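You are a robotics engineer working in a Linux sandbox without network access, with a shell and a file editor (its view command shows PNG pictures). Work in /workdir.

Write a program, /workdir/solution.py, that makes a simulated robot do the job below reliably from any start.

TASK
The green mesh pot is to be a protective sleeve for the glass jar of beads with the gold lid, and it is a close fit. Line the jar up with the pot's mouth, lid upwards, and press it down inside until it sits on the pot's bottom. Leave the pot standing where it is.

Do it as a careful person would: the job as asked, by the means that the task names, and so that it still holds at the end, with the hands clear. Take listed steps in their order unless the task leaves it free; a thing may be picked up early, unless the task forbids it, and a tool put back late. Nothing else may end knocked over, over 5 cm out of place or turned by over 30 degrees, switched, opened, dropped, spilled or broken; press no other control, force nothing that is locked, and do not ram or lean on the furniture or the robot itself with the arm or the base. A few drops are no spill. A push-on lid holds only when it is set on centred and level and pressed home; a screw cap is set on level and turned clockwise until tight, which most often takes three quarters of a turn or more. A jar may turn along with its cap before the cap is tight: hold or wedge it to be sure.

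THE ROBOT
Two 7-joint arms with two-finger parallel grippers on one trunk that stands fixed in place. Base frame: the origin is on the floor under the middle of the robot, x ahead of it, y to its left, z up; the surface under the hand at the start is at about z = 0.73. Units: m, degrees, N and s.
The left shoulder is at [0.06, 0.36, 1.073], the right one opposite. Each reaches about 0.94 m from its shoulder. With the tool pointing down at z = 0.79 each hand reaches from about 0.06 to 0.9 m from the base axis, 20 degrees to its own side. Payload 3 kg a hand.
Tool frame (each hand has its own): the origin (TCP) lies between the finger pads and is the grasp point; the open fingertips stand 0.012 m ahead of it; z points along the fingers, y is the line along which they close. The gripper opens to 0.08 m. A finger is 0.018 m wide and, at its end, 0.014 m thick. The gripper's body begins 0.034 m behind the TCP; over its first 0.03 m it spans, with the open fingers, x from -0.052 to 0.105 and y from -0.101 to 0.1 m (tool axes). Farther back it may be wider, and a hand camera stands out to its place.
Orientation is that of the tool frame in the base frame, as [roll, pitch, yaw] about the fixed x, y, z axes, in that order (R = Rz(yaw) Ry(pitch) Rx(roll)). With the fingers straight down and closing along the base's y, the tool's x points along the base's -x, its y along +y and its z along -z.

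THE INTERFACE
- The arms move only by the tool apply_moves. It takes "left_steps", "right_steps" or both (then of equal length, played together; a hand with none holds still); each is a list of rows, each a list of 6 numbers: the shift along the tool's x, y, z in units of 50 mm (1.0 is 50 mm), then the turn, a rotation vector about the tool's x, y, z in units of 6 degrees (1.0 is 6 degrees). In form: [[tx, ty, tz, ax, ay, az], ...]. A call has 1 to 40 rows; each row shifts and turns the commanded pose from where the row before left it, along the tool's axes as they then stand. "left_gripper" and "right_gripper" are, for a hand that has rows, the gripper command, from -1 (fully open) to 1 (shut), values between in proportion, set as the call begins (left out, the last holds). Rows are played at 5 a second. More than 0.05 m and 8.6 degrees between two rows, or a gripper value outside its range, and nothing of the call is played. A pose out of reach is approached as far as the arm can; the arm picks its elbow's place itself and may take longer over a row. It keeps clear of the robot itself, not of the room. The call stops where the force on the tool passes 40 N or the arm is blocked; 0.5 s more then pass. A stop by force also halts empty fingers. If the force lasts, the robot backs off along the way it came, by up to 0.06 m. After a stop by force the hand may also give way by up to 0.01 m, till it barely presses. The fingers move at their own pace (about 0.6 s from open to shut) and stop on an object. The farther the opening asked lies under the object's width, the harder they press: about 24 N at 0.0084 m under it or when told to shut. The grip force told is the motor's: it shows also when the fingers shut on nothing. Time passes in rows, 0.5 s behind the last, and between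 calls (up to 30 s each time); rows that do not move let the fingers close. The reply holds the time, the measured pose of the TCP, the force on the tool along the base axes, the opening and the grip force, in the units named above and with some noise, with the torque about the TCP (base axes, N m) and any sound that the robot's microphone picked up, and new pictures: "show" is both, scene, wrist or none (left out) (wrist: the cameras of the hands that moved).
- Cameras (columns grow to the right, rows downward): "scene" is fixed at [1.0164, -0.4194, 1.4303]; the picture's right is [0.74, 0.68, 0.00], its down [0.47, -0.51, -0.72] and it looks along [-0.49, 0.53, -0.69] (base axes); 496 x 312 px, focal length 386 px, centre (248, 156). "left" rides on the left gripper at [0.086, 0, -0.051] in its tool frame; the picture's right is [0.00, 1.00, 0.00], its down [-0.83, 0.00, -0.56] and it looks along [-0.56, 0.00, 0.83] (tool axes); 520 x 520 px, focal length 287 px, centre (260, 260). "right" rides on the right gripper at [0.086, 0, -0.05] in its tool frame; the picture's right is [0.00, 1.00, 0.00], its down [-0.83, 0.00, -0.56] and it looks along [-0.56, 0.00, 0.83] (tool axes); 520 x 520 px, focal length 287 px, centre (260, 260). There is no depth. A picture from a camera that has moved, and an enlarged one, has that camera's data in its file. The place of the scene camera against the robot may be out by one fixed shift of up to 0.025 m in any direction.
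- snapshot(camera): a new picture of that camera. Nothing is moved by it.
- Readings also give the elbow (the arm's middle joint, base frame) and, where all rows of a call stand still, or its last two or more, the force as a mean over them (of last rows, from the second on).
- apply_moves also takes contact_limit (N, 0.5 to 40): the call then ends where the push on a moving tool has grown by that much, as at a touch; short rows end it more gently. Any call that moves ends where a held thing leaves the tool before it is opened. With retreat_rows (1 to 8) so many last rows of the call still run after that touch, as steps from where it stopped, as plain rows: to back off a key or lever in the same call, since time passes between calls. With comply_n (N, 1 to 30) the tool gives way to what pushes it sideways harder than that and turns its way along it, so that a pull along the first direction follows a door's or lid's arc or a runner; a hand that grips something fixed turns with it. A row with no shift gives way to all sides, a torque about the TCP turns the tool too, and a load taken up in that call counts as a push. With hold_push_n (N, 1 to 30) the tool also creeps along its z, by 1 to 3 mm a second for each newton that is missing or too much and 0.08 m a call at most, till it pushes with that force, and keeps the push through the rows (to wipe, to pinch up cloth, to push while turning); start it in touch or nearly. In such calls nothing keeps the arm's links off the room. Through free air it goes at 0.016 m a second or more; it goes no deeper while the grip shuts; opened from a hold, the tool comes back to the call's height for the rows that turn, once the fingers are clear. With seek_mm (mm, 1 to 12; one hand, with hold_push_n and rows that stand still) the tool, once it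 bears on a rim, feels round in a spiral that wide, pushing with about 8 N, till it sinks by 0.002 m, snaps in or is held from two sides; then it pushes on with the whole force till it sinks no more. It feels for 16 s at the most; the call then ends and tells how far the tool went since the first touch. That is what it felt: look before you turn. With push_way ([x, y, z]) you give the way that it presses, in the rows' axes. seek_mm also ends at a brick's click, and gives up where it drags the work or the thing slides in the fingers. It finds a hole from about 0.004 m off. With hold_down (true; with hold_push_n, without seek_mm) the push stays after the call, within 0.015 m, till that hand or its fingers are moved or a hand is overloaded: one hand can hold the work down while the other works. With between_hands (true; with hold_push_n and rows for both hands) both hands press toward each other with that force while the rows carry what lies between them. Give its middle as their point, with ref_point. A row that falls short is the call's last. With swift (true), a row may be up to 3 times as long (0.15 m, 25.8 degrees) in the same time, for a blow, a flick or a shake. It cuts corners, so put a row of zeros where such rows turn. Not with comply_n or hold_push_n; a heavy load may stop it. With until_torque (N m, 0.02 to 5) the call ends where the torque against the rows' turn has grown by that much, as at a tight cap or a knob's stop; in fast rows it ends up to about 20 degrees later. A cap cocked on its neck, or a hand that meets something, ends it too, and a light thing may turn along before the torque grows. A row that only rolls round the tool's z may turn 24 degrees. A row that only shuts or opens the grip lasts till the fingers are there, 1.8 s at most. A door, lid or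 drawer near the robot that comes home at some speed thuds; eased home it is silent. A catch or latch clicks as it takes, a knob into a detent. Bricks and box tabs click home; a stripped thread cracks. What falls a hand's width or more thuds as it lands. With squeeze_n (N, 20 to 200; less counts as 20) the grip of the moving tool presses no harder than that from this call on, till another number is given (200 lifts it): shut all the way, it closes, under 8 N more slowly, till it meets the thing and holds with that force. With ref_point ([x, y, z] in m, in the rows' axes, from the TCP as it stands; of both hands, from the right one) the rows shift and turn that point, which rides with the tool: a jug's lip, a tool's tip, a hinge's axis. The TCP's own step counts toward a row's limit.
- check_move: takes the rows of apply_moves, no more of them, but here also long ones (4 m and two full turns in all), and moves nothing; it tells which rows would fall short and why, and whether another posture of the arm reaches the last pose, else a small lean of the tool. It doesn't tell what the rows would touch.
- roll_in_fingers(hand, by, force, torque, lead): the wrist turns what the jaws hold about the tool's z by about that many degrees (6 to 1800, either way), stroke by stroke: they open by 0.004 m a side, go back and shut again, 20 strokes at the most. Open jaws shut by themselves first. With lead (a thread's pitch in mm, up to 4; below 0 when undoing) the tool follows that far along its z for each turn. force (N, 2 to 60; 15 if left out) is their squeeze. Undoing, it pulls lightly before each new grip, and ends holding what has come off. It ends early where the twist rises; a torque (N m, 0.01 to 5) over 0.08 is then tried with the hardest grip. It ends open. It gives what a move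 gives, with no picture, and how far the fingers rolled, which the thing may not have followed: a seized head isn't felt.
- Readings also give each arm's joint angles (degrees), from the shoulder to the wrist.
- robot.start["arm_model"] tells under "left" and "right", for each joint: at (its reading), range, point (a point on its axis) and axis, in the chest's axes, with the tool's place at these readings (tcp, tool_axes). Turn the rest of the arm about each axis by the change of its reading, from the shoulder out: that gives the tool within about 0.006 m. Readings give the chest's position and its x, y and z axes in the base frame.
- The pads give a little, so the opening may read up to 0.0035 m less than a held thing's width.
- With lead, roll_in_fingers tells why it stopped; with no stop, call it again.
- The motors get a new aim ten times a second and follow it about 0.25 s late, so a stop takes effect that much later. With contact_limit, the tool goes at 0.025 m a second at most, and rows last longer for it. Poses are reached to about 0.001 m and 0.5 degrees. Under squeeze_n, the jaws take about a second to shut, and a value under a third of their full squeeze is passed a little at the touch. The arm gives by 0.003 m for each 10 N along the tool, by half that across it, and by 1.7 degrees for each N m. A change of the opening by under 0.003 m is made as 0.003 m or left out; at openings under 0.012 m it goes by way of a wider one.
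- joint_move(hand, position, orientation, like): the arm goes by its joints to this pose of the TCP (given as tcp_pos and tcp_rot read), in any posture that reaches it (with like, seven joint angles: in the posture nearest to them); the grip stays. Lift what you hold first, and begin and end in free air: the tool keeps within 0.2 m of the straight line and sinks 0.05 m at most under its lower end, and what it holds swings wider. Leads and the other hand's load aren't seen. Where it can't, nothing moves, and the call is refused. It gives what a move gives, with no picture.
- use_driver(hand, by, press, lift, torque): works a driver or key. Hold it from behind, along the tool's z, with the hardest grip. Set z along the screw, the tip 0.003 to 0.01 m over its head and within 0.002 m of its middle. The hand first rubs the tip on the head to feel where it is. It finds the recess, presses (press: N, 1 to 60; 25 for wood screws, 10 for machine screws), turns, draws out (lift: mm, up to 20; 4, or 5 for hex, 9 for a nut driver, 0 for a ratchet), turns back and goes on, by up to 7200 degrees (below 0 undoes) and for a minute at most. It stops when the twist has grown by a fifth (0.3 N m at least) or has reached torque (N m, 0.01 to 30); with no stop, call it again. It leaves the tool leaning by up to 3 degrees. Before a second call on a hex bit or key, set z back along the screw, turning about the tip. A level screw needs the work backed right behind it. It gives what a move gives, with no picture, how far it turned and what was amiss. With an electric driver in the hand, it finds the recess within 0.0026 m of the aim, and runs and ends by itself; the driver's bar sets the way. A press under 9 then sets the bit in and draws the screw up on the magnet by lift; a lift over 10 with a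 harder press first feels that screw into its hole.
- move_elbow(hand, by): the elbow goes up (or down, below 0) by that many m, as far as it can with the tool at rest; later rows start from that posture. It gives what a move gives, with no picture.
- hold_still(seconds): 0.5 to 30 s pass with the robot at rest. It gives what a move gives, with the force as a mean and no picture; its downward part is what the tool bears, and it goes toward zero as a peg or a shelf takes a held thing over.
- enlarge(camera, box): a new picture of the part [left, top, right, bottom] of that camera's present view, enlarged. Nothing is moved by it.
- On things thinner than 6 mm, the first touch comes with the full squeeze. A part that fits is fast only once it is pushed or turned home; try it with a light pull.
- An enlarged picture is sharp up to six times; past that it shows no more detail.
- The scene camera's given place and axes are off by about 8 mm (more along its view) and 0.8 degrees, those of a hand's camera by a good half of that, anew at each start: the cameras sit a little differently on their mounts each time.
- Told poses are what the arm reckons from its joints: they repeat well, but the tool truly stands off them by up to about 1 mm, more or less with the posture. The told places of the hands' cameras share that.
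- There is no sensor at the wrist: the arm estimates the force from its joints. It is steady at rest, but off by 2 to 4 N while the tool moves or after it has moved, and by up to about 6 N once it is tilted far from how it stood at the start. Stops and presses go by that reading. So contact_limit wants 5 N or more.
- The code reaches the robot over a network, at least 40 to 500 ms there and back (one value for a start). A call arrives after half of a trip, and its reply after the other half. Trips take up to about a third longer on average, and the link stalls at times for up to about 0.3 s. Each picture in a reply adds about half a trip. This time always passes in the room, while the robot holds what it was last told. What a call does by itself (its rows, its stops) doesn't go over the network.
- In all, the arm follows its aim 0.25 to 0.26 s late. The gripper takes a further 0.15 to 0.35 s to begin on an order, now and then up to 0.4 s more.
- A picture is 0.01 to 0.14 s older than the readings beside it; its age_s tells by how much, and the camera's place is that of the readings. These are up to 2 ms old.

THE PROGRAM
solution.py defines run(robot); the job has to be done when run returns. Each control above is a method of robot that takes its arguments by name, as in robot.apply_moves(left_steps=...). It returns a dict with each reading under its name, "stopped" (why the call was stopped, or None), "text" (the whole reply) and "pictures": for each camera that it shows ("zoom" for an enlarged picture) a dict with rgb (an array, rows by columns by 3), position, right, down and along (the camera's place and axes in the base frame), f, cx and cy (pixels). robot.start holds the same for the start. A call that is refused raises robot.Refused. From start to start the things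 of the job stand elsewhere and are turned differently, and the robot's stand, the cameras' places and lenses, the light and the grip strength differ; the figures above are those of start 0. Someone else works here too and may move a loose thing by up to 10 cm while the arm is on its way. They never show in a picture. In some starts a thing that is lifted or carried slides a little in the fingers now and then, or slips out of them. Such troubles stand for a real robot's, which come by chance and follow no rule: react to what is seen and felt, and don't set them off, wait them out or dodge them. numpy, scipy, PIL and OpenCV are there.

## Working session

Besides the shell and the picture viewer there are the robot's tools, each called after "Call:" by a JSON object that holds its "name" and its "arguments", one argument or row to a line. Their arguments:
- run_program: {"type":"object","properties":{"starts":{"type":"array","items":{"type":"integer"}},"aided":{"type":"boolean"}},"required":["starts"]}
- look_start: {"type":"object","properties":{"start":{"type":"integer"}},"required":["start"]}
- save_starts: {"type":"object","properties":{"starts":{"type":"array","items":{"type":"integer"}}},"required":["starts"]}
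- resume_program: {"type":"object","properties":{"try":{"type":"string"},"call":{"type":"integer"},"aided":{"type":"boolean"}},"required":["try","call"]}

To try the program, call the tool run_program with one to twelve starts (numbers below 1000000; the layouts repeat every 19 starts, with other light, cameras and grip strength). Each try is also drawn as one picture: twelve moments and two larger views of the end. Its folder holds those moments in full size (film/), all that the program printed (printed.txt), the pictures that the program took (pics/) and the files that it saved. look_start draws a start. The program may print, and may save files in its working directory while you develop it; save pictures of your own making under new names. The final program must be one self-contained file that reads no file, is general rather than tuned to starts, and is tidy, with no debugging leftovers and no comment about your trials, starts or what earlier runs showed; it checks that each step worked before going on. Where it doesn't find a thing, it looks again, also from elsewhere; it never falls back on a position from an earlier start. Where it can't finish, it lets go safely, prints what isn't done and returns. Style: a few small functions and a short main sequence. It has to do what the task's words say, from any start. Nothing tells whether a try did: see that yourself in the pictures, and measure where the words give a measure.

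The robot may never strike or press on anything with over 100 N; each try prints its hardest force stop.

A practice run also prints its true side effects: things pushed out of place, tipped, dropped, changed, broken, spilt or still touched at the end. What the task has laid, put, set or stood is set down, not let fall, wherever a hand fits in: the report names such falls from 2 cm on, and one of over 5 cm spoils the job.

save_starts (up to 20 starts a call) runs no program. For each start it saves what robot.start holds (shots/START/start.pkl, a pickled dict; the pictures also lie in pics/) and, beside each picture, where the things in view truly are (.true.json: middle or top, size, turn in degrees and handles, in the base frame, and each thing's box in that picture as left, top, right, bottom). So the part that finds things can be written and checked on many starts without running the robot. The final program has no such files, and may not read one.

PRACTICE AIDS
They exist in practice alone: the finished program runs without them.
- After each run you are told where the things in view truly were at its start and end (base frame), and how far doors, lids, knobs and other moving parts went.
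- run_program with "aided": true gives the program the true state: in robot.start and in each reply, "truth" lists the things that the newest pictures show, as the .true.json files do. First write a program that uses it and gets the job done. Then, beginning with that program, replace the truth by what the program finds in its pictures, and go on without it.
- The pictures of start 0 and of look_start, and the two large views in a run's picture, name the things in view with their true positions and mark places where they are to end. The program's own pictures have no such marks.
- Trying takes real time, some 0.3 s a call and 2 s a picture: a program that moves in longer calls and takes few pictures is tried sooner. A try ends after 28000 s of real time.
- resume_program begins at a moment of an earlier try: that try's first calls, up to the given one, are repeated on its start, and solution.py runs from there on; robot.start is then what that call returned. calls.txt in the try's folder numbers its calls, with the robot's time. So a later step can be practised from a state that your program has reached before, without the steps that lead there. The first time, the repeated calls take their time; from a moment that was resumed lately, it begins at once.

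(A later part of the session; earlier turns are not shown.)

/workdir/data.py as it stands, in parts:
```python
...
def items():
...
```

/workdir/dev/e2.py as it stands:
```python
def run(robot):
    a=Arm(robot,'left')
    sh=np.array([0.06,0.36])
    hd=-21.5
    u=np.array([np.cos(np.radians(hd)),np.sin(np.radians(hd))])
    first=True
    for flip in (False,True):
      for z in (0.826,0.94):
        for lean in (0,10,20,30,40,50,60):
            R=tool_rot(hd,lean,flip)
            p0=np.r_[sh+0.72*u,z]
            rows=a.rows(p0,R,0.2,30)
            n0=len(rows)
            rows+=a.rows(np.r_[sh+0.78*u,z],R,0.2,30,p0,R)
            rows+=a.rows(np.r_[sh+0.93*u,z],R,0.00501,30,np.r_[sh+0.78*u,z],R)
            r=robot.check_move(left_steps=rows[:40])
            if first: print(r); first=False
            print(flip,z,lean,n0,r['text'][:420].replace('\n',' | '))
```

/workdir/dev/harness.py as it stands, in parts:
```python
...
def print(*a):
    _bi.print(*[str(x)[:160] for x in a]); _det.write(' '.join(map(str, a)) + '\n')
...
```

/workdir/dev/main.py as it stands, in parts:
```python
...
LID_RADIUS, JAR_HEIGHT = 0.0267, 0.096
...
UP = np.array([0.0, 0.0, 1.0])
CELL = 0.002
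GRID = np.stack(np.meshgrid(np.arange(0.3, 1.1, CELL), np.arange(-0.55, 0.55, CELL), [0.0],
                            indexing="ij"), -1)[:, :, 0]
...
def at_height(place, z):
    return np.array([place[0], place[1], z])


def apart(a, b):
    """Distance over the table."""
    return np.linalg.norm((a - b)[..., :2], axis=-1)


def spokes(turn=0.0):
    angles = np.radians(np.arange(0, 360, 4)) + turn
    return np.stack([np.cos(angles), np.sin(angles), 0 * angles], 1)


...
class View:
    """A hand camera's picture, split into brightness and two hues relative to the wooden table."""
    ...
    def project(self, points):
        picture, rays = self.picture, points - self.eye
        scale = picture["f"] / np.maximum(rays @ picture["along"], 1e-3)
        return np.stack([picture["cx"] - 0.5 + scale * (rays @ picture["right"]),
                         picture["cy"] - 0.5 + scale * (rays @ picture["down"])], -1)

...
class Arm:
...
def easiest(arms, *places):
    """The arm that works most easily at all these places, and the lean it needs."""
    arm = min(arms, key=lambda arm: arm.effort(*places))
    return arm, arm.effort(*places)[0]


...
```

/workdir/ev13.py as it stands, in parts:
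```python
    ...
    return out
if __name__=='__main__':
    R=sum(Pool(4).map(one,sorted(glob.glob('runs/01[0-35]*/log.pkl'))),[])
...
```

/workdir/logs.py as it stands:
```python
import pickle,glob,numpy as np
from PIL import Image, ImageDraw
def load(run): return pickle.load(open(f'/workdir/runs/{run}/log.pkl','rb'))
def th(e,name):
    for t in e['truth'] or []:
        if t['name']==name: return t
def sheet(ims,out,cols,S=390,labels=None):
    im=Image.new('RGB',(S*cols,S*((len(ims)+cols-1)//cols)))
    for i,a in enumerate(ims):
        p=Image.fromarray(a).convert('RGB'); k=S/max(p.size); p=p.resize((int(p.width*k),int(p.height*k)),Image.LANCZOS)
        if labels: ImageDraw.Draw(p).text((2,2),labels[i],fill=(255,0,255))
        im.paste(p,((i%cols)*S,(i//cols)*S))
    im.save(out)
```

View /workdir/runs/019_start204/film.png

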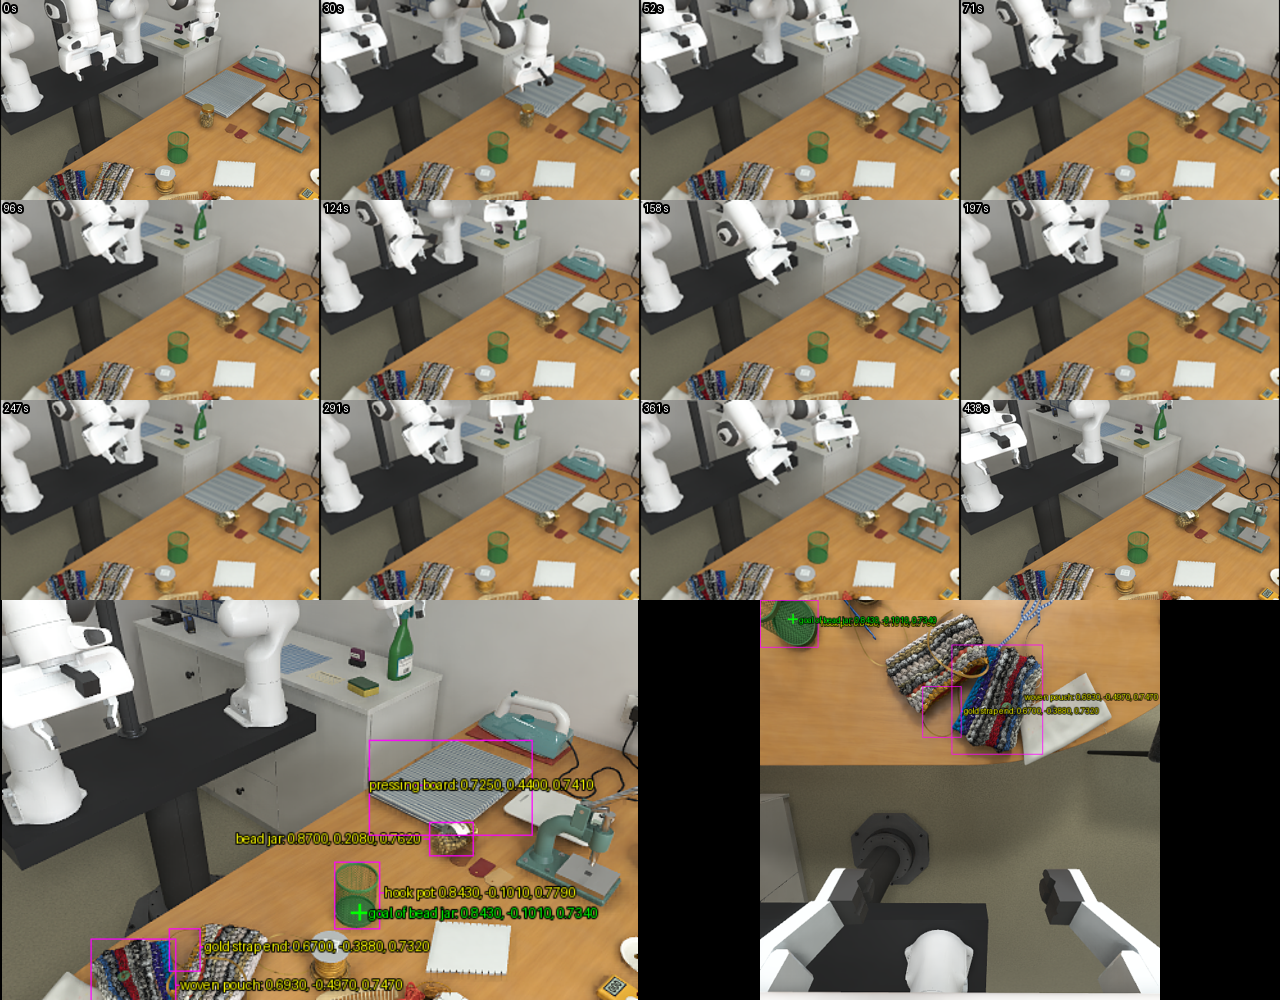

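```bash
cd /workdir && head -30 runs/019_start204/calls.txt | cut -c1-260; ls runs/019_start204/pics | head -30; ls runs
```

```text
1 7.0 s apply_moves
2 7.9 s apply_moves
3 8.1 s snapshot
4 15.5 s apply_moves
5 16.4 s apply_moves
6 16.6 s snapshot
7 20.4 s apply_moves
8 24.4 s apply_moves
9 25.3 s apply_moves
10 25.4 s snapshot
11 29.3 s apply_moves
12 30.2 s apply_moves
13 30.4 s snapshot
14 32.1 s apply_moves
15 33.0 s apply_moves
16 33.1 s snapshot
17 36.2 s apply_moves
18 37.0 s apply_moves
19 37.2 s snapshot
20 39.5 s apply_moves
21 41.5 s apply_moves
22 42.3 s apply_moves
23 43.8 s apply_moves
24 46.7 s apply_moves
25 47.5 s apply_moves
26 48.4 s apply_moves
27 49.3 s apply_moves
28 51.6 s apply_moves
29 52.5 s apply_moves
30 52.7 s snapshot
000_left.json
000_left.png
000_right.json
000_right.png
000_scene.json
000_scene.png
004_left.json
004_left.png
008_right.json
008_right.png
013_left.json
013_left.png
017_left.json
017_left.png
020_left.json
020_left.png
024_left.json
024_left.png
038_left.json
038_left.png
041_right.json
041_right.png
052_left.json
052_left.png
056_right.json
056_right.png
067_left.json
067_left.png
071_right.json
071_right.png
002_start1
003_start3
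004_start0
004_start14
004_start2
004_start3
004_start4
004_start8
005_start0
005_start10
005_start11
005_start3
005_start4
005_start5
005_start6
005_start7
005_start8
005_start9
006_start10
006_start11
006_start9
008_start16
009_start12
009_start13
009_start15
009_start17
009_start18
009_start19
009_start22
010_start23
011_start27
011_start30
011_start32
011_start33
011_start38
011_start41
012_start20
012_start21
012_start24
012_start25
012_start26
013_start104
013_start105
013_start106
013_start107
013_start108
013_start109
013_start110
013_start111
013_start112
013_start113
013_start114
013_start115
014_start106
015_start47
015_start48
015_start52
015_start60
016_start106
017_start60
018_start44
018_start45
018_start49
018_start54
019_start200
019_start201
019_start202
019_start203
019_start204
019_start205
019_start206
019_start207
019_start208
019_start209
```

```bash
cd /workdir && grep -l "left the tool" runs/*/printed.txt runs/*/detail.txt 2>/dev/null; for f in runs/*/detail.txt; do if grep -q "left the tool" $f; then echo "== $f"; grep -n -E "truth bead|left the tool" $f | awk '{k=$0; sub(/^[0-9]+: */,"",k); if (k!=p) print k; p=k}' | grep -v "^Setback" | cut -c1-150 | head -24; fi; done
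```

```text
runs/011_start41/printed.txt
runs/013_start106/printed.txt
runs/013_start114/printed.txt
runs/015_start60/printed.txt
runs/017_start60/printed.txt
runs/019_start202/printed.txt
runs/019_start204/printed.txt
runs/005_start10/detail.txt
runs/005_start11/detail.txt
runs/005_start9/detail.txt
runs/009_start15/detail.txt
runs/011_start41/detail.txt
runs/013_start106/detail.txt
runs/013_start114/detail.txt
runs/015_start60/detail.txt
== runs/005_start10/detail.txt
lift t 14.4 [0.5654, 0.0232, 0.9393] [-180.0, 0.1, -33.5] F [-0.2, 0.8, 2.4] T [0.0, 0.12, -0.03] w 0.0 30.7 stop stopped in row 6 (left hand): the he
== runs/005_start11/detail.txt
over pot t 19.7 [0.7709, -0.0729, 0.9406] [180.0, -0.2, 22.1] F [0.6, -0.4, 2.4] T [0.21, -0.02, 0.18] w 0.0 30.3 stop stopped in row 1 (right hand): 
stopped in row 1 (right hand): the held thing left the tool; the commanded pose is now the measured one
== runs/005_start9/detail.txt
lift t 17.5 [0.5874, -0.0538, 0.9039] [179.8, -0.2, 30.1] F [1.3, -0.5, 0.1] T [-0.02, 0.11, -0.18] w 0.0 9.2 stop stopped in row 5 (right hand): the 
== runs/009_start15/detail.txt
lift t 40.5 [0.7891, 0.1435, 0.8974] [180.0, -0.2, -16.3] F [0.0, 0.1, 0.2] T [-0.1, 0.03, 0.05] w 0.0144 0.0 stop stopped in row 4 (left hand): the h
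lift t 49.8 [0.7893, 0.1383, 0.9017] [179.8, -0.1, -17.1] F [-1.6, 1.0, -2.2] T [-0.25, -0.2, 0.14] w 0.0 5.4 stop stopped in row 4 (left hand): the h
== runs/011_start41/detail.txt
truth bead jar [0.901, 0.029, 0.776] tilt 0
truth bead jar [0.75, 0.028, 0.776] tilt 0
79.9 l go/carry/take_jar n6 [0.7497, 0.027, 0.9078] [-179.9, -0.1, -25.9] F[-0.4, -0.2, 0.7] w0.0 stopped in row 5 (left hand): the held thing left th
truth bead jar [0.75, 0.024, 0.776] tilt 0
truth bead jar [0.683, -0.092, 0.893] tilt 1
truth bead jar [0.686, -0.092, 0.78] tilt 0
== runs/013_start106/detail.txt
truth bead jar [0.773, -0.073, 0.776] tilt 0
45.9 r go/carry/take_jar n6 [0.7734, -0.0728, 0.9253] [179.6, -0.1, 21.7] F[0.2, 1.5, 0.8] w0.0 stopped in row 6 (right hand): the held thing left the
truth bead jar [0.77, -0.07, 0.776] tilt 0
103.6 r go/carry/take_jar n6 [0.77, -0.0691, 0.9012] [-179.8, 0.2, 21.9] F[-0.6, -1.3, 0.7] w0.0 stopped in row 4 (right hand): the held thing left th
truth bead jar [0.77, -0.067, 0.776] tilt 0
152.6 r go/carry/take_jar n6 [0.7708, -0.067, 0.8978] [179.9, 0.1, 21.9] F[-0.4, 0.7, -0.6] w0.0374 stopped in row 4 (right hand): the held thing left
truth bead jar [0.77, -0.066, 0.776] tilt 0
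195.8 r go/carry/take_jar n6 [0.7713, -0.0659, 0.9266] [180.0, 0.2, 22.4] F[0.1, -0.6, 0.4] w0.0 stopped in row 6 (right hand): the held thing left th
truth bead jar [0.77, -0.067, 0.776] tilt 0
254.8 r go/carry/take_jar n6 [0.7703, -0.0665, 0.9266] [-179.9, 0.0, 21.9] F[0.3, -0.7, 1.1] w0.0 stopped in row 6 (right hand): the held thing left t
truth bead jar [0.766, -0.057, 0.776] tilt 0
304.0 r go/carry/take_jar n6 [0.7669, -0.0566, 0.9064] [179.9, 0.0, 22.9] F[2.0, 1.7, 0.3] w0.0028 stopped in row 5 (right hand): the held thing left 
truth bead jar [0.765, -0.054, 0.776] tilt 0
truth bead jar [0.527, -0.029, 0.894] tilt 0
truth bead jar [0.526, -0.03, 0.78] tilt 0
== runs/013_start114/detail.txt
truth bead jar [0.778, 0.176, 0.776] tilt 0
44.4 l go/carry/take_jar n6 [0.7764, 0.1761, 0.9017] [-179.9, -0.2, -14.3] F[0.2, -0.2, 0.8] w0.0 stopped in row 4 (left hand): the held thing left th
truth bead jar [0.778, 0.176, 0.776] tilt 0
truth bead jar [0.696, 0.112, 0.776] tilt 0
truth bead jar [0.769, -0.12, 0.893] tilt 0
truth bead jar [0.771, -0.122, 0.78] tilt 0
== runs/015_start60/detail.txt
truth bead jar [0.901, 0.029, 0.776] tilt 0
44.1 l go/_go2/carry n6 [0.901, 0.0286, 0.9423] [179.4, -45.1, -21.3] F[-1.4, 0.8, 0.8] w0.0 stopped in row 6 (left hand): the held thing left the too
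truth bead jar [0.941, 0.098, 0.762] tilt 90
```

```bash
cd /workdir && cat > /tmp/a.py <<'E'
import sys; sys.path.insert(0,'/workdir'); sys.path.insert(0,'/workdir/dev')
from logs import *
import main as M
ims=[];lab=[]
for r in ['018_start44','018_start45','018_start49','018_start54']:
    L=load(r)
    for i,e in enumerate(L[:6]):
        j=th(e,'bead jar')
        if not j or i in (2,3): continue
        v=M.View(e['pic'],e['R'],np.zeros(3)); c=np.array(j['centre']); u=v.project(c)
        h=int(287*0.09/np.linalg.norm(c-v.eye))
        im=Image.fromarray(e['pic']['rgb']).crop((int(u[0]-h),int(u[1]-h),int(u[0]+h),int(u[1]+h)))
        ims.append(np.array(im)); lab.append(f"{r[-2:]} {i} {e['cam']}")
sheet(ims,'/workdir/pics/ly.png',4,300,lab)
E
python /tmp/a.py
```

```text
(no output)
```

View /workdir/pics/ly.png

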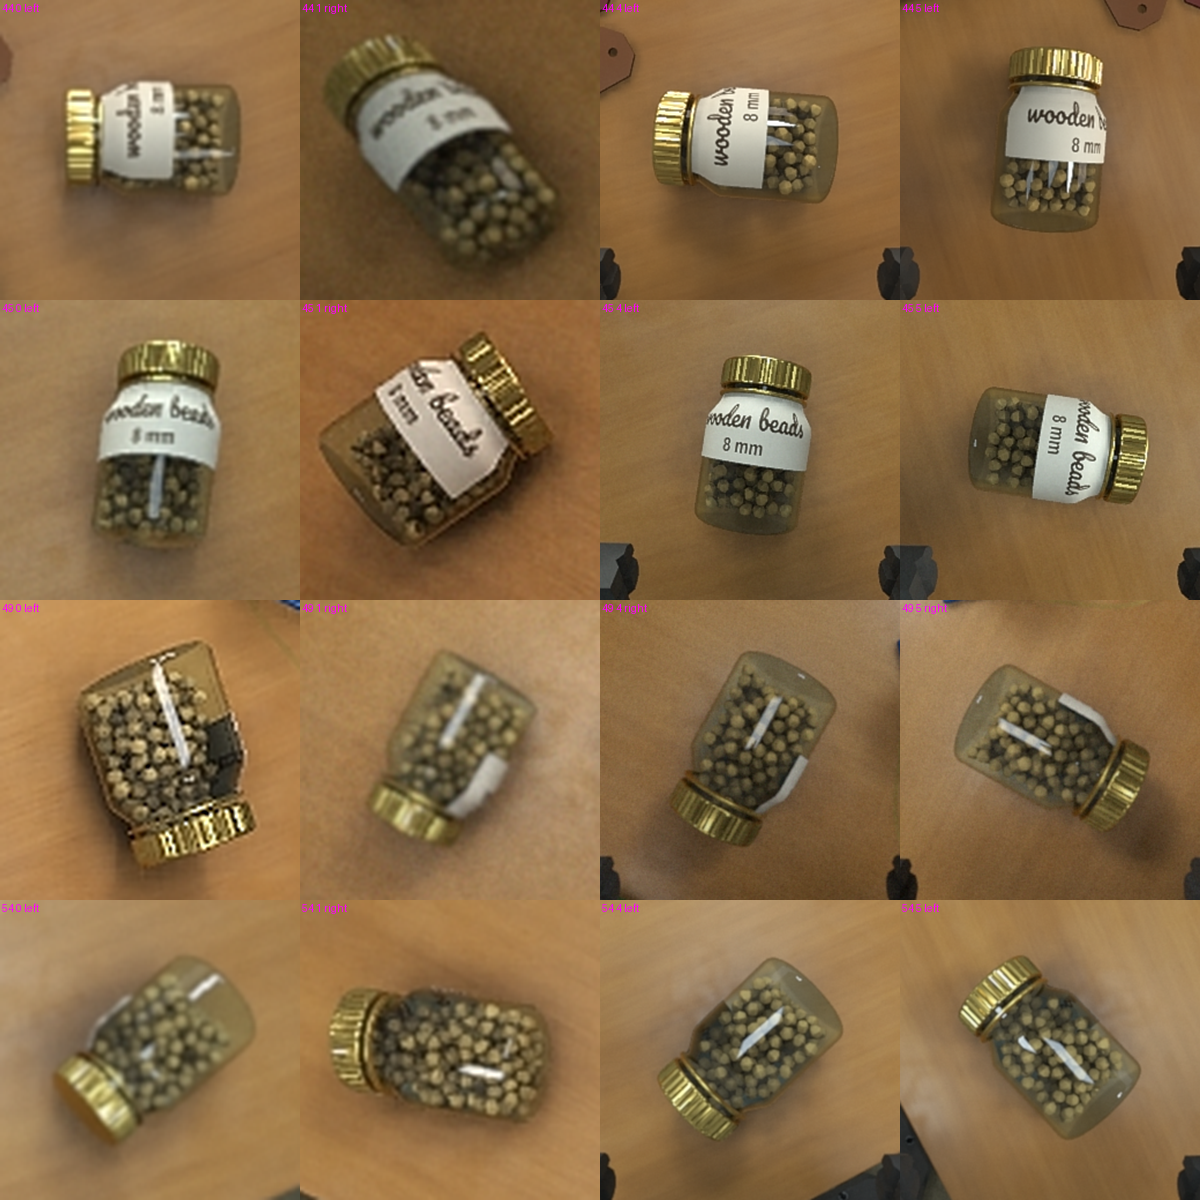

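```bash
cd /workdir && cat > /tmp/b.py <<'E'
import sys,json,pickle,glob; sys.path.insert(0,'/workdir/dev')
import numpy as np, main as M
class R: pass
for s in range(19):
    r=R(); r.start=pickle.load(open(f'shots/{s}/start.pkl','rb'))
    T={}
    for f in glob.glob(f'shots/{s}/pics/*.true.json'):
        d=json.load(open(f)); d=d if isinstance(d,list) else d.get('things',d)
        for t in d: T[t['name']]=t
    j=np.array(T['bead jar']['centre']); p=np.array(T['hook pot']['centre'])
    arms=[M.Arm(r,'left'),M.Arm(r,'right')]
    a,l=M.easiest(arms,j); b,m=M.easiest(arms,p); c,n=M.easiest(arms,j,p)
    print(s,j[:2],p[:2],'jar',a.hand,l,round(float(M.apart(j,a.shoulder)),3),'pot',b.hand,m,round(float(M.apart(p,b.shoulder)),3),'both',c.hand,n,'relay' if n>max(m,M.EASY_LEAN) else '')
E
python /tmp/b.py
```

```text
0 [0.778 0.176] [ 0.768 -0.121] jar left 0 0.741 pot right 0 0.747 both left 25 relay
1 [ 0.548 -0.128] [ 0.65  -0.026] jar right 0 0.54 pot right 0 0.678 both right 0 
2 [0.749 0.053] [ 0.796 -0.071] jar left 0 0.754 pot right 5 0.791 both right 5 
3 [0.901 0.029] [ 0.686 -0.092] jar left 45 0.904 pot right 0 0.681 both left 45 relay
4 [0.692 0.177] [ 0.598 -0.082] jar left 0 0.658 pot right 0 0.606 both left 0 
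5 [0.557 0.069] [ 0.764 -0.055] jar left 0 0.576 pot right 0 0.767 both right 0 
6 [0.69 0.04] [ 0.637 -0.064] jar left 0 0.707 pot right 0 0.648 both left 0 
7 [0.718 0.098] [ 0.598 -0.057] jar left 0 0.708 pot right 0 0.617 both left 0 
8 [0.897 0.155] [0.646 0.095] jar left 25 0.862 pot left 0 0.643 both left 25 relay
9 [ 0.587 -0.054] [ 0.704 -0.039] jar right 0 0.609 pot right 0 0.72 both right 0 
10 [0.565 0.023] [0.718 0.035] jar left 0 0.607 pot left 0 0.734 both left 0 
11 [ 0.773 -0.073] [ 0.527 -0.028] jar right 0 0.769 pot right 0 0.573 both right 0 
12 [ 0.722 -0.107] [ 0.589 -0.043] jar right 0 0.709 pot right 0 0.617 both right 0 
13 [ 0.822 -0.004] [ 0.563 -0.183] jar right 20 0.841 pot right 0 0.533 both right 20 
14 [0.805 0.145] [ 0.843 -0.101] jar left 0 0.775 pot right 10 0.825 both right 45 relay
15 [0.789 0.144] [0.665 0.151] jar left 0 0.76 pot left 0 0.64 both left 0 
16 [ 0.703 -0.042] [ 0.629 -0.195] jar right 0 0.717 pot right 0 0.592 both right 0 
17 [0.836 0.091] [ 0.669 -0.096] jar left 10 0.821 pot right 0 0.664 both left 10 
18 [ 0.712 -0.004] [ 0.674 -0.135] jar right 0 0.743 pot right 0 0.654 both right 0 
```

```bash
cd /workdir && cat > /tmp/a.py <<'E'
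import sys; sys.path.insert(0,'/workdir'); sys.path.insert(0,'/workdir/dev')
from logs import *
import main as M, cv2
ims=[];lab=[]
for r,idx in [('018_start44',(1,4)),('018_start45',(4,)),('018_start49',(0,4)),('018_start54',(0,4))]:
    L=load(r)
    for i in idx:
        e=L[i]; j=th(e,'bead jar')
        v=M.View(e['pic'],e['R'],np.zeros(3)); c=np.array(j['centre'])
        g=np.stack(np.meshgrid(np.arange(0.09,-0.09,-0.001),np.arange(0.09,-0.09,-0.001),[0.],indexing='ij'),-1)[:,:,0]+c
        px=v.project(g).astype(np.float32); tv=lambda a:cv2.remap(a.astype(np.float32),px[...,0],px[...,1],cv2.INTER_LINEAR)
        rough=cv2.GaussianBlur(np.abs(v.light-cv2.GaussianBlur(v.light,(0,0),2)),(0,0),1.5)
        for n,a in (('rgb',tv(v.rgb)),('red',128+500*tv(v.red)),('yellow',128+200*tv(v.yellow)),('gold',255*tv(v.gold)),('light',128+120*(tv(v.light)-np.median(v.light))),('rough',1200*tv(rough))):
            ims.append(np.clip(a,0,255).astype(np.uint8)); lab.append(f"{r[-2:]} {i} {n}")
sheet(ims,'/workdir/pics/ly.png',6,180,lab)
s=pickle.load(open('shots/0/start.pkl','rb'))
for h in ('left','right'):
    m=s['arm_model'][h]
    print(h, m if not isinstance(m,dict) else {k:(v if k!='joints' else [(j['at'],j['range']) for j in v]) for k,v in m.items()})
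E
python /tmp/a.py; grep -rn "check_move" dev/*.py | head -3
```

```text
left {'at': [12.35, -8.0, 4.96, 132.21, 0.71, 55.92, 16.64], 'range': [[-164.0, 164.0], [-99.0, 99.0], [-164.0, 164.0], [6.0, 174.0], [-164.0, 164.0], [-33.0, 179.0], [-209.0, 119.0]], 'point': [[0.06, 0.36, 0.0], [0.06, 0.36, 0.0], [0.0171, 0.3694, 0.3129], [0.095, 0.345, 0.3244], [0.443, 0.2387, 0.1765], [0.443, 0.2387, 0.1765], [0.527, 0.2135, 0.0692]], 'axis': [[0.0, 0.0, -1.0], [0.2139, 0.9769, 0.0], [0.1359, -0.0298, -0.9903], [0.2967, 0.9549, 0.012], [-0.7914, 0.2388, 0.5627], [0.2901, 0.957, 0.0018], [0.0021, -0.0025, 1.0]], 'slides': [False, False, False, False, False, False, False], 'tcp': [0.5268, 0.2137, -0.0308], 'tool_axes': [[-1.0, 0.004, 0.0022], [0.004, 1.0, 0.0025], [-0.0021, 0.0025, -1.0]]}
right {'at': [5.63, 5.16, 3.49, 108.74, -0.29, 66.14, 9.23], 'range': [[-164.0, 164.0], [-99.0, 99.0], [-164.0, 164.0], [6.0, 174.0], [-164.0, 164.0], [-33.0, 179.0], [-209.0, 119.0]], 'point': [[0.06, -0.36, 0.0], [0.06, -0.36, 0.0], [0.0883, -0.3572, 0.3147], [0.1694, -0.3442, 0.3073], [0.549, -0.2829, 0.2272], [0.549, -0.2829, 0.2272], [0.6358, -0.2687, 0.1202]], 'axis': [[0.0, 0.0, 1.0], [-0.098, 0.9952, 0.0], [0.0894, 0.0088, 0.996], [-0.1582, 0.9874, 0.0055], [0.9025, 0.1468, -0.405], [-0.1602, 0.9871, 0.0009], [-0.0006, 0.0008, -1.0]], 'slides': [False, False, False, False, False, False, False], 'tcp': [0.6357, -0.2686, 0.0202], 'tool_axes': [[-1.0, 0.0001, 0.0006], [0.0001, 1.0, 0.0008], [-0.0006, 0.0008, -1.0]]}
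dev/e2.py:16:            r=robot.check_move(left_steps=rows[:40])
```

View /workdir/pics/ly.png

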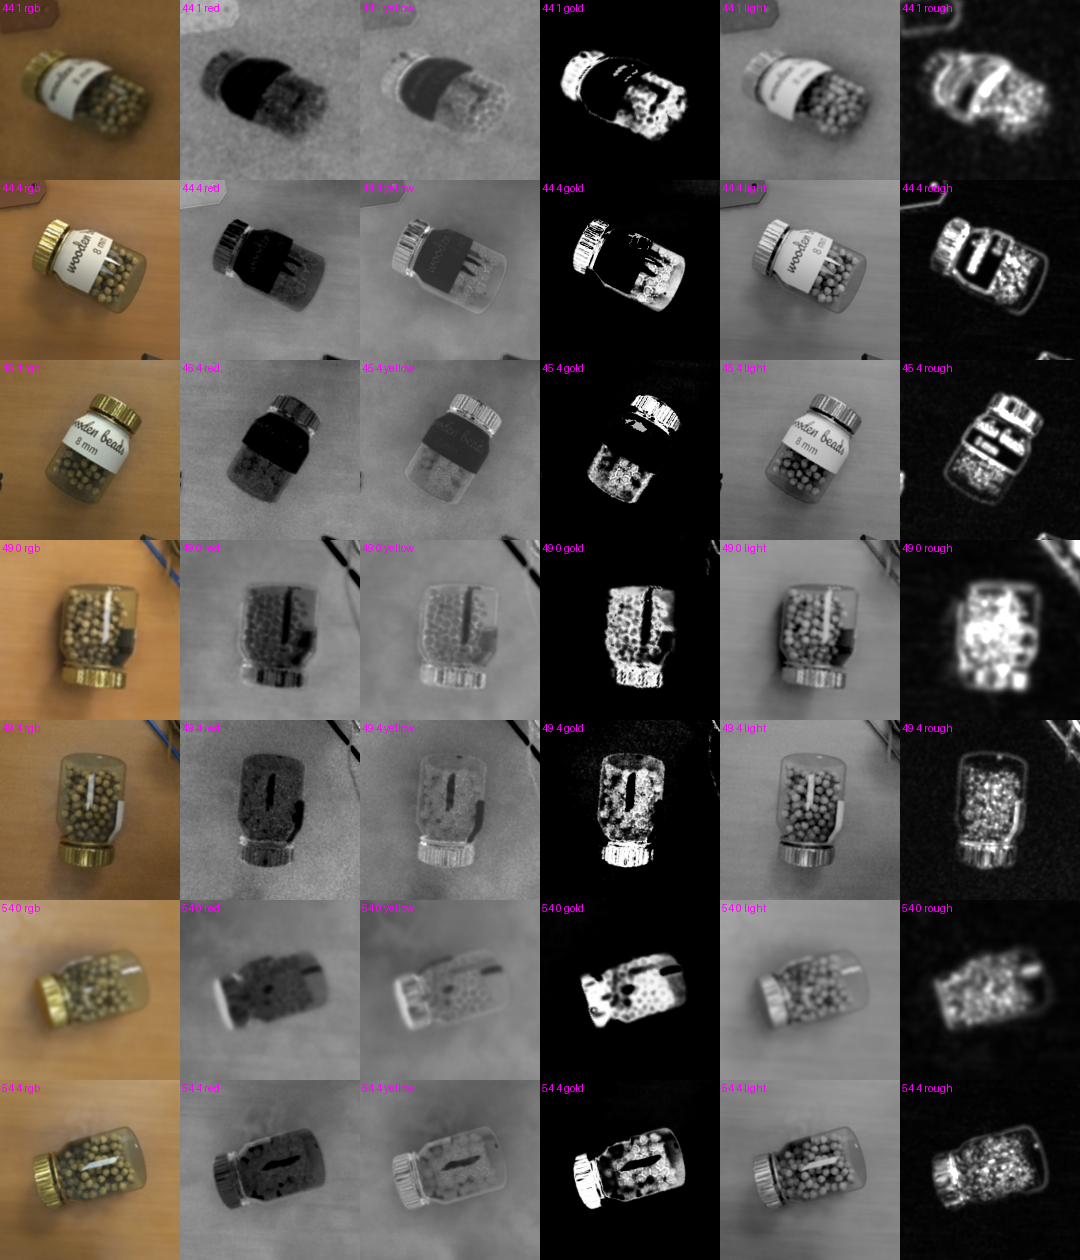

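```bash
cd /workdir && sed -n 5,25p dev/e2.py; head -c 1500 runs/003_start3/printed.txt; echo; head -c 600 runs/002_start1/printed.txt
```

```text
    u=np.array([np.cos(np.radians(hd)),np.sin(np.radians(hd))])
    first=True
    for flip in (False,True):
      for z in (0.826,0.94):
        for lean in (0,10,20,30,40,50,60):
            R=tool_rot(hd,lean,flip)
            p0=np.r_[sh+0.72*u,z]
            rows=a.rows(p0,R,0.2,30)
            n0=len(rows)
            rows+=a.rows(np.r_[sh+0.78*u,z],R,0.2,30,p0,R)
            rows+=a.rows(np.r_[sh+0.93*u,z],R,0.00501,30,np.r_[sh+0.78*u,z],R)
            r=robot.check_move(left_steps=rows[:40])
            if first: print(r); first=False
            print(flip,z,lean,n0,r['text'][:420].replace('\n',' | '))
{'stopped': None, 'text': 'left hand would fall short: row 9, 10, 11, 12, 13, 14, 15, 16, 17, 18, 19, 20, 21, 22, 23, 24, 25, 26, 27, 28, 29, 30, 31, 32, 33 (row 9: the arm is stretched; short by 0.004 m and 0.0 degrees; no clear posture reaches the last pose from here)', 'left hand would fall short': 'row 9, 10, 11, 12, 13, 14, 15, 16, 17, 18, 19, 20, 21, 22, 23, 24, 25, 26, 27, 28, 29, 30, 31, 32, 33 (row 9: the arm is stretched; short by 0.004 m and 0.0 degrees; no clear posture reaches the last pose from here)', 'truth': [{'name': 'bead jar', 'centre': [0.901, 0.029, 0.776], 'size': [0.064, 0.064, 0.093], 'yaw': -17.0, 'tilt': 0, 'foot_top_z': [0.73, 0.823]}, {'name': 'hook pot', 'centre': [0.686, -0.092, 0.779], 'size': [0.08, 0.08, 0.098], 'yaw': 31.0, 'tilt': 0, 'foot_top_z': [0.73, 0.828]}, {'name': 'gold strap end', 'centre': [0.67, -0.388, 0.732], 'corners': [[0.743, -0.422, 0.731], [0.669, -0.339, 0.733], [0.63, -0.378, 0.731], [0.679, -0.418, 0.731]], 'top_z': 0.749}, {'name': 'woven pouch', 'centre': [0.765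, -0.376, 0.748], 'corners': [[0.85, -0.422, 0.739], [0.774, -0.274, 0.74], [0.68, -0.344, 0.749], [0.766, -0.47, 0.753]], 'top_z': 0.773}, {'name': 'gold strap', 'centre': [0.784, -0.402, 0.76], 'corners': [[0.862, -0.405, 0.733], [0.812, -0.361, 0.756], [0.737, -0.431, 0.774], [0.755, -0.472, 0.762]], 'top_z': 0.775}, {'name': 'woven pouch', 'centre': [0.693, -0.497, 0.747], 'corners': [[0.797, -0.475, 0.738], [0.649, -0.404, 0.739], [0.61, -0.531, 0.748], [0
<class 'list'> [{'name': 'bead jar', 'centre': [0.548, -0.128, 0.776], 'size': [0.064, 0.064, 0.093], 'yaw': 82.0, 'tilt': 0, 'foot_top_z': [0.73, 0.823]}, {'name': 'hook pot', 'centre': [0.65, -0.026, 0.779], 'size': [0.08, 0.08, 0.098], 'yaw': -91.0, 'tilt': 0, 'foot_top_z': [0.73, 0.828]}, {'name': 'lid', 'cent
over pot t 2.4 [0.6494, -0.0263, 0.9497] [-179.7, -0.1, -160.3] F [-0.2, -1.1, -0.5] T [0.23, -0.06, 0.01] w 0.0801 0.1 stop None
dict_keys(['stopped', 'text', 'taken', 'truth', 'pictures'])
taken
over jar t 5.4 [0.5496, -0.1276, 0.9498] [179.8, 0.1, -160.0] F [1.8, -0.6, -0.8] T [0.
```

```bash
cd /workdir && cat > ev14.py <<'E'
import sys,json,glob,time; sys.path.insert(0,'/workdir'); sys.path.insert(0,'/workdir/dev')
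from logs import *
import main as M, cv2
from main import *
LYING_Z=0.762; JAR_RADIUS=0.032
def top(view,image,z):
    pixels = view.project(GRID + z * UP).astype(np.float32)
    return cv2.remap(image.astype(np.float32), pixels[..., 0], pixels[..., 1], cv2.INTER_LINEAR)
def lying(view,excl=None):
    jarlike=top(view,np.clip((-0.04-view.red)/0.06,0,1)*(1-view.green*(view.yellow>-0.35)),LYING_Z)
    wood=top(view,np.clip((0.1+view.red)/0.06,0,1),LYING_Z)
    gold=top(view,view.gold,LYING_Z); yellow=top(view,np.clip(view.yellow/0.2,-1,1),LYING_Z)
    steps=np.arange(-35,36)*CELL; x,y=np.meshgrid(steps,steps,indexing='ij')
    out=[]
    for axis in spokes():
        s,t=x*axis[0]+y*axis[1],np.abs(y*axis[0]-x*axis[1])
        r=np.interp(s,[0.018,0.03],[JAR_RADIUS,LID_RADIUS])
        gap=np.maximum(np.abs(s)-0.051,t-r)
        def mean(im,m): return cv2.filter2D(im,-1,m.astype(np.float32)/m.sum())
        a=mean(jarlike,(gap<0)&(gap>-0.01))+mean(wood,(gap>0)&(gap<0.01))-1
        lid=(gap<-0.003)&(s>0.037); foot=(gap<-0.003)&(s<-0.037)
        b=mean(gold,lid); c=mean(yellow,lid)-mean(yellow,foot)
        sc=a+0.15*b+0.15*c
        if excl is not None: sc=np.where(apart(GRID,excl)<0.05,-1,sc)
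        i=np.unravel_index(sc.argmax(),sc.shape)
        out.append((sc[i],GRID[i],axis,a[i],b[i],c[i]))
    return out
def report(tag,v,j,l):
    t=time.time(); o=lying(v); t=time.time()-t; b=max(o,key=lambda o:o[0]); ax=at_height(l-j,0); ax/=np.linalg.norm(ax)
    flip=max((q for q in o if q[2]@b[2]<0.7),key=lambda o:o[0])
    f=max(lying(v,j),key=lambda o:o[0]); d=at_height(b[1]-j,0)
    print(f"{tag} sc {b[0]:.2f} ({b[3]:.2f} {b[4]:.2f} {b[5]:.2f}) along {1000*d@ax:5.1f} across {1000*np.cross(ax,d)[2]:5.1f} ang {np.degrees(np.arctan2(np.cross(ax,b[2])[2],ax@b[2])):5.0f} other-way {flip[0]:.2f} elsewhere {f[0]:.2f} {f[1][:2].round(2)} t{t:.1f}")
if __name__=='__main__':
  for r in ['018_start44','018_start45','018_start49','018_start54','015_start60']:
    L=load(r); L=L[:6] if r<'019' and r>'018' else [e for e in L if th(e,'bead jar') and th(e,'bead jar')['tilt']>80][:6]
    J=[(np.array(th(e,'bead jar')['centre']),np.array(th(e,'lid')['centre'])) for e in L if th(e,'bead jar') and th(e,'lid')]
    if not J: print('no lid truth'); continue
    for i,e in enumerate(L): report(f"{r[-2:]} {i}",View(e['pic'],e['R'],np.zeros(3)),*J[-1])
E
python ev14.py
```

```text
Still running in the background as job /tmp/bash_jobs.1000/a942e379df09 (pid 3947).
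```

```bash
kill -- -$(cat /tmp/bash_jobs.1000/a942e379df09/pid); cat /tmp/bash_jobs.1000/a942e379df09/stdout; nproc; uptime; cd /workdir; python - <<'E'
import cv2,numpy as np,time
print(cv2.getNumThreads())
im=np.random.rand(400,550,3).astype(np.float32);k=np.random.rand(71,71,3).astype(np.float32)
for n in (None,1):
    if n: cv2.setNumThreads(n)
    t=time.time(); 
    for _ in range(5): cv2.matchTemplate(im,k,cv2.TM_CCORR)
    print((time.time()-t)/5); t=time.time()
    for _ in range(5): cv2.filter2D(im[...,0].copy(),-1,k[...,0].copy())
    print((time.time()-t)/5)
E
```

```text
2
 03:03:33 up  1:37,  0 users,  load average: 1.00, 0.90, 0.79
2
0.09172754287719727
0.046068668365478516
0.0944139003753662
0.04774041175842285
```

```bash
cd /workdir && cat > ev14.py <<'E'
import sys,json,glob,time; sys.path.insert(0,'/workdir'); sys.path.insert(0,'/workdir/dev')
from logs import *
import main as M, cv2
from main import *
LYING_Z=0.762; JAR_RADIUS=0.032
def top(view,image,z):
    pixels = view.project(GRID + z * UP).astype(np.float32)
    return cv2.remap(image.astype(np.float32), pixels[..., 0], pixels[..., 1], cv2.INTER_LINEAR)
def template(axis):
    steps=np.arange(-32,33)*CELL; x,y=np.meshgrid(steps,steps,indexing='ij')
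    s,t=x*axis[0]+y*axis[1],np.abs(y*axis[0]-x*axis[1])
    gap=np.maximum(np.abs(s)-0.051,t-np.interp(s,[0.018,0.03],[JAR_RADIUS,LID_RADIUS]))
    inner,outer,lid,foot=(m/m.sum() for m in ((gap<0)&(gap>-0.015),(gap>0)&(gap<0.01),(gap<-0.003)&(s>0.037),(gap<-0.003)&(s<-0.037)))
    return np.dstack([inner-outer,lid,lid-foot]).astype(np.float32)
W=np.float32([0.7,0.2,0.1])
def lying(view):
    f=top(view,np.dstack([np.clip((-0.04-view.red)/0.06,0,1),view.gold,np.clip(view.yellow/0.2,-1,1)]),LYING_Z)
    ax=spokes()[::2]
    return f,ax,np.array([cv2.matchTemplate(f,template(a)*W,cv2.TM_CCORR) for a in ax])
G=GRID[32:-32,32:-32]
def report(tag,v,j,l):
    t=time.time(); f,A,S=lying(v); t=time.time()-t; ax=at_height(l-j,0); ax/=np.linalg.norm(ax)
    def pk(S):
        k,a,b=np.unravel_index(S.argmax(),S.shape); return S.max(),G[a,b],A[k],(f[a:a+65,b:b+65]*template(A[k])).sum((0,1)).round(2)
    near=apart(G,j)<0.04; b=pk(np.where(near,S,-1)); flip=pk(np.where(near&(A@b[2]<0.7)[:,None,None],S,-1)); e=pk(np.where(apart(G,j)>0.06,S,-1)); d=at_height(b[1]-j,0)
    print(f"{tag} sc {b[0]:.2f} {b[3]} along {1000*d@ax:5.1f} across {1000*np.cross(ax,d)[2]:5.1f} ang {np.degrees(np.arctan2(np.cross(ax,b[2])[2],ax@b[2])):5.0f} other-way {flip[0]:.2f} elsewhere {e[0]:.2f} {e[1][:2].round(2)} {e[3]} t{t:.1f}",flush=True)
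if __name__=='__main__':
  for r in ['018_start44','018_start45','018_start49','018_start54','015_start60']:
    L=load(r); L=L[:6] if r<'019' and r>'018' else [e for e in L if th(e,'bead jar') and th(e,'bead jar')['tilt']>80][:4]
    J=[(np.array(th(e,'bead jar')['centre']),np.array(th(e,'lid')['centre'])) for e in L if th(e,'bead jar') and th(e,'lid')]
    if not J: print('no lid truth'); continue
    for i,e in enumerate(L): report(f"{r[-2:]} {i}",View(e['pic'],e['R'],np.zeros(3)),*J[-1])
E
timeout 500 python ev14.py
```

```text
44 0 sc 0.68 [0.72 0.71 0.41] along   1.6 across -10.3 ang    -1 other-way 0.55 elsewhere 0.48 [ 0.64 -0.06] [0.51 0.36 0.53] t6.1
44 1 sc 0.74 [0.68 0.82 1.  ] along  11.7 across   5.6 ang    -1 other-way 0.66 elsewhere 0.48 [ 0.64 -0.06] [0.49 0.57 0.23] t5.5
44 2 sc 0.69 [ 0.79  0.72 -0.03] along   0.7 across  -8.5 ang   175 other-way 0.68 elsewhere 0.51 [ 0.64 -0.06] [0.53 0.53 0.36] t5.7
44 3 sc 0.72 [0.65 0.81 1.01] along  10.9 across   7.4 ang    -1 other-way 0.61 elsewhere 0.49 [ 0.64 -0.06] [0.45 0.82 0.08] t6.4
44 4 sc 0.72 [0.76 0.7  0.46] along   3.5 across  -5.0 ang    -1 other-way 0.59 elsewhere 0.43 [0.62 0.28] [ 0.52  0.35 -0.  ] t5.6
44 5 sc 0.68 [0.76 0.66 0.21] along   8.0 across  -0.6 ang    -1 other-way 0.64 elsewhere 0.41 [ 0.78 -0.08] [0.41 0.   1.2 ] t5.5
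45 0 sc 0.78 [0.74 0.85 0.93] along   8.2 across  -2.0 ang    -1 other-way 0.49 elsewhere 0.53 [ 0.59 -0.05] [0.53 0.58 0.43] t5.9
45 1 sc 0.74 [0.78 0.71 0.54] along  -2.8 across  12.3 ang     7 other-way 0.57 elsewhere 0.45 [ 0.61 -0.04] [0.43 0.57 0.32] t6.1
45 2 sc 0.80 [0.76 0.85 0.92] along   6.5 across  -3.0 ang    -1 other-way 0.53 elsewhere 0.49 [ 0.53 -0.11] [0.25 0.72 1.69] t6.3
45 3 sc 0.77 [0.8  0.72 0.59] along  -5.6 across  13.0 ang     7 other-way 0.59 elsewhere 0.41 [ 0.6  -0.04] [0.44 0.05 0.93] t6.3
45 4 sc 0.80 [0.77 0.82 0.94] along   3.8 across  -2.4 ang    -1 other-way 0.51 elsewhere 0.55 [ 0.61 -0.03] [0.6  0.01 1.31] t5.5
45 5 sc 0.79 [0.77 0.81 0.94] along   3.4 across   2.1 ang    -1 other-way 0.49 elsewhere 0.50 [ 0.61 -0.03] [0.57 0.   1.07] t5.4
49 0 sc 0.74 [0.8  0.7  0.45] along   6.0 across  10.6 ang     1 other-way 0.58 elsewhere 0.45 [ 0.82 -0.23] [0.52 0.12 0.6 ] t5.6
49 1 sc 0.71 [0.67 0.77 0.88] along   1.2 across  -1.9 ang     1 other-way 0.45 elsewhere 0.45 [ 1.01 -0.12] [0.42 0.   1.52] t5.4
49 2 sc 0.75 [0.77 0.7  0.72] along  10.0 across  11.0 ang     1 other-way 0.50 elsewhere 0.46 [0.83 0.48] [ 0.66  0.   -0.03] t5.4
49 3 sc 0.75 [0.7  0.86 0.92] along   5.2 across  -1.5 ang     1 other-way 0.47 elsewhere 0.45 [0.95 0.29] [0.57 0.01 0.48] t5.3
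49 4 sc 0.72 [0.62 0.84 1.17] along   1.0 across   0.1 ang     1 other-way 0.36 elsewhere 0.49 [ 0.51 -0.01] [0.55 0.17 0.75] t5.5
49 5 sc 0.68 [0.56 0.88 1.12] along   5.0 across   0.5 ang     1 other-way 0.38 elsewhere 0.54 [ 0.54 -0.04] [0.56 0.23 1.01] t5.6
54 0 sc 0.68 [0.73 0.79 0.12] along  -4.7 across  -1.8 ang    -2 other-way 0.57 elsewhere 0.44 [1.02 0.29] [0.63 0.01 0.01] t5.4
54 1 sc 0.68 [0.62 0.83 0.82] along  12.4 across  -0.5 ang    -2 other-way 0.51 elsewhere 0.46 [ 0.63 -0.18] [0.41 0.64 0.38] t5.4
54 2 sc 0.68 [0.76 0.71 0.04] along  -2.2 across  -0.4 ang    -2 other-way 0.59 elsewhere 0.45 [ 0.91 -0.27] [0.46 0.   1.23] t5.3
54 3 sc 0.67 [0.58 0.86 0.92] along  14.3 across  -1.1 ang    -2 other-way 0.52 elsewhere 0.42 [0.8  0.25] [0.53 0.   0.42] t5.4
54 4 sc 0.72 [0.62 0.93 0.99] along   1.1 across  -3.4 ang    -2 other-way 0.43 elsewhere 0.39 [0.66 0.12] [0.13 0.91 1.21] t5.4
54 5 sc 0.70 [0.66 0.81 0.78] along   5.5 across  -2.6 ang    -2 other-way 0.48 elsewhere 0.38 [0.65 0.25] [0.42 0.   0.84] t5.5
60 0 sc 0.69 [0.71 0.61 0.74] along   3.7 across -10.6 ang     4 other-way 0.54 elsewhere 0.47 [ 0.68 -0.09] [0.53 0.27 0.41] t5.8
60 1 sc 0.65 [0.6  0.83 0.65] along  13.1 across  -2.9 ang     4 other-way 0.62 elsewhere 0.46 [ 0.7  -0.08] [0.53 0.27 0.4 ] t5.6
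60 2 sc 0.00 [-0.  0.  0.] along   2.8 across  39.6 ang  -116 other-way 0.00 elsewhere 0.40 [ 0.67 -0.08] [0.49 0.07 0.45] t5.7
60 3 sc 0.00 [0. 0. 0.] along -10.9 across  -5.1 ang   132 other-way 0.00 elsewhere 0.57 [ 0.68 -0.09] [0.58 0.47 0.75] t5.4
```

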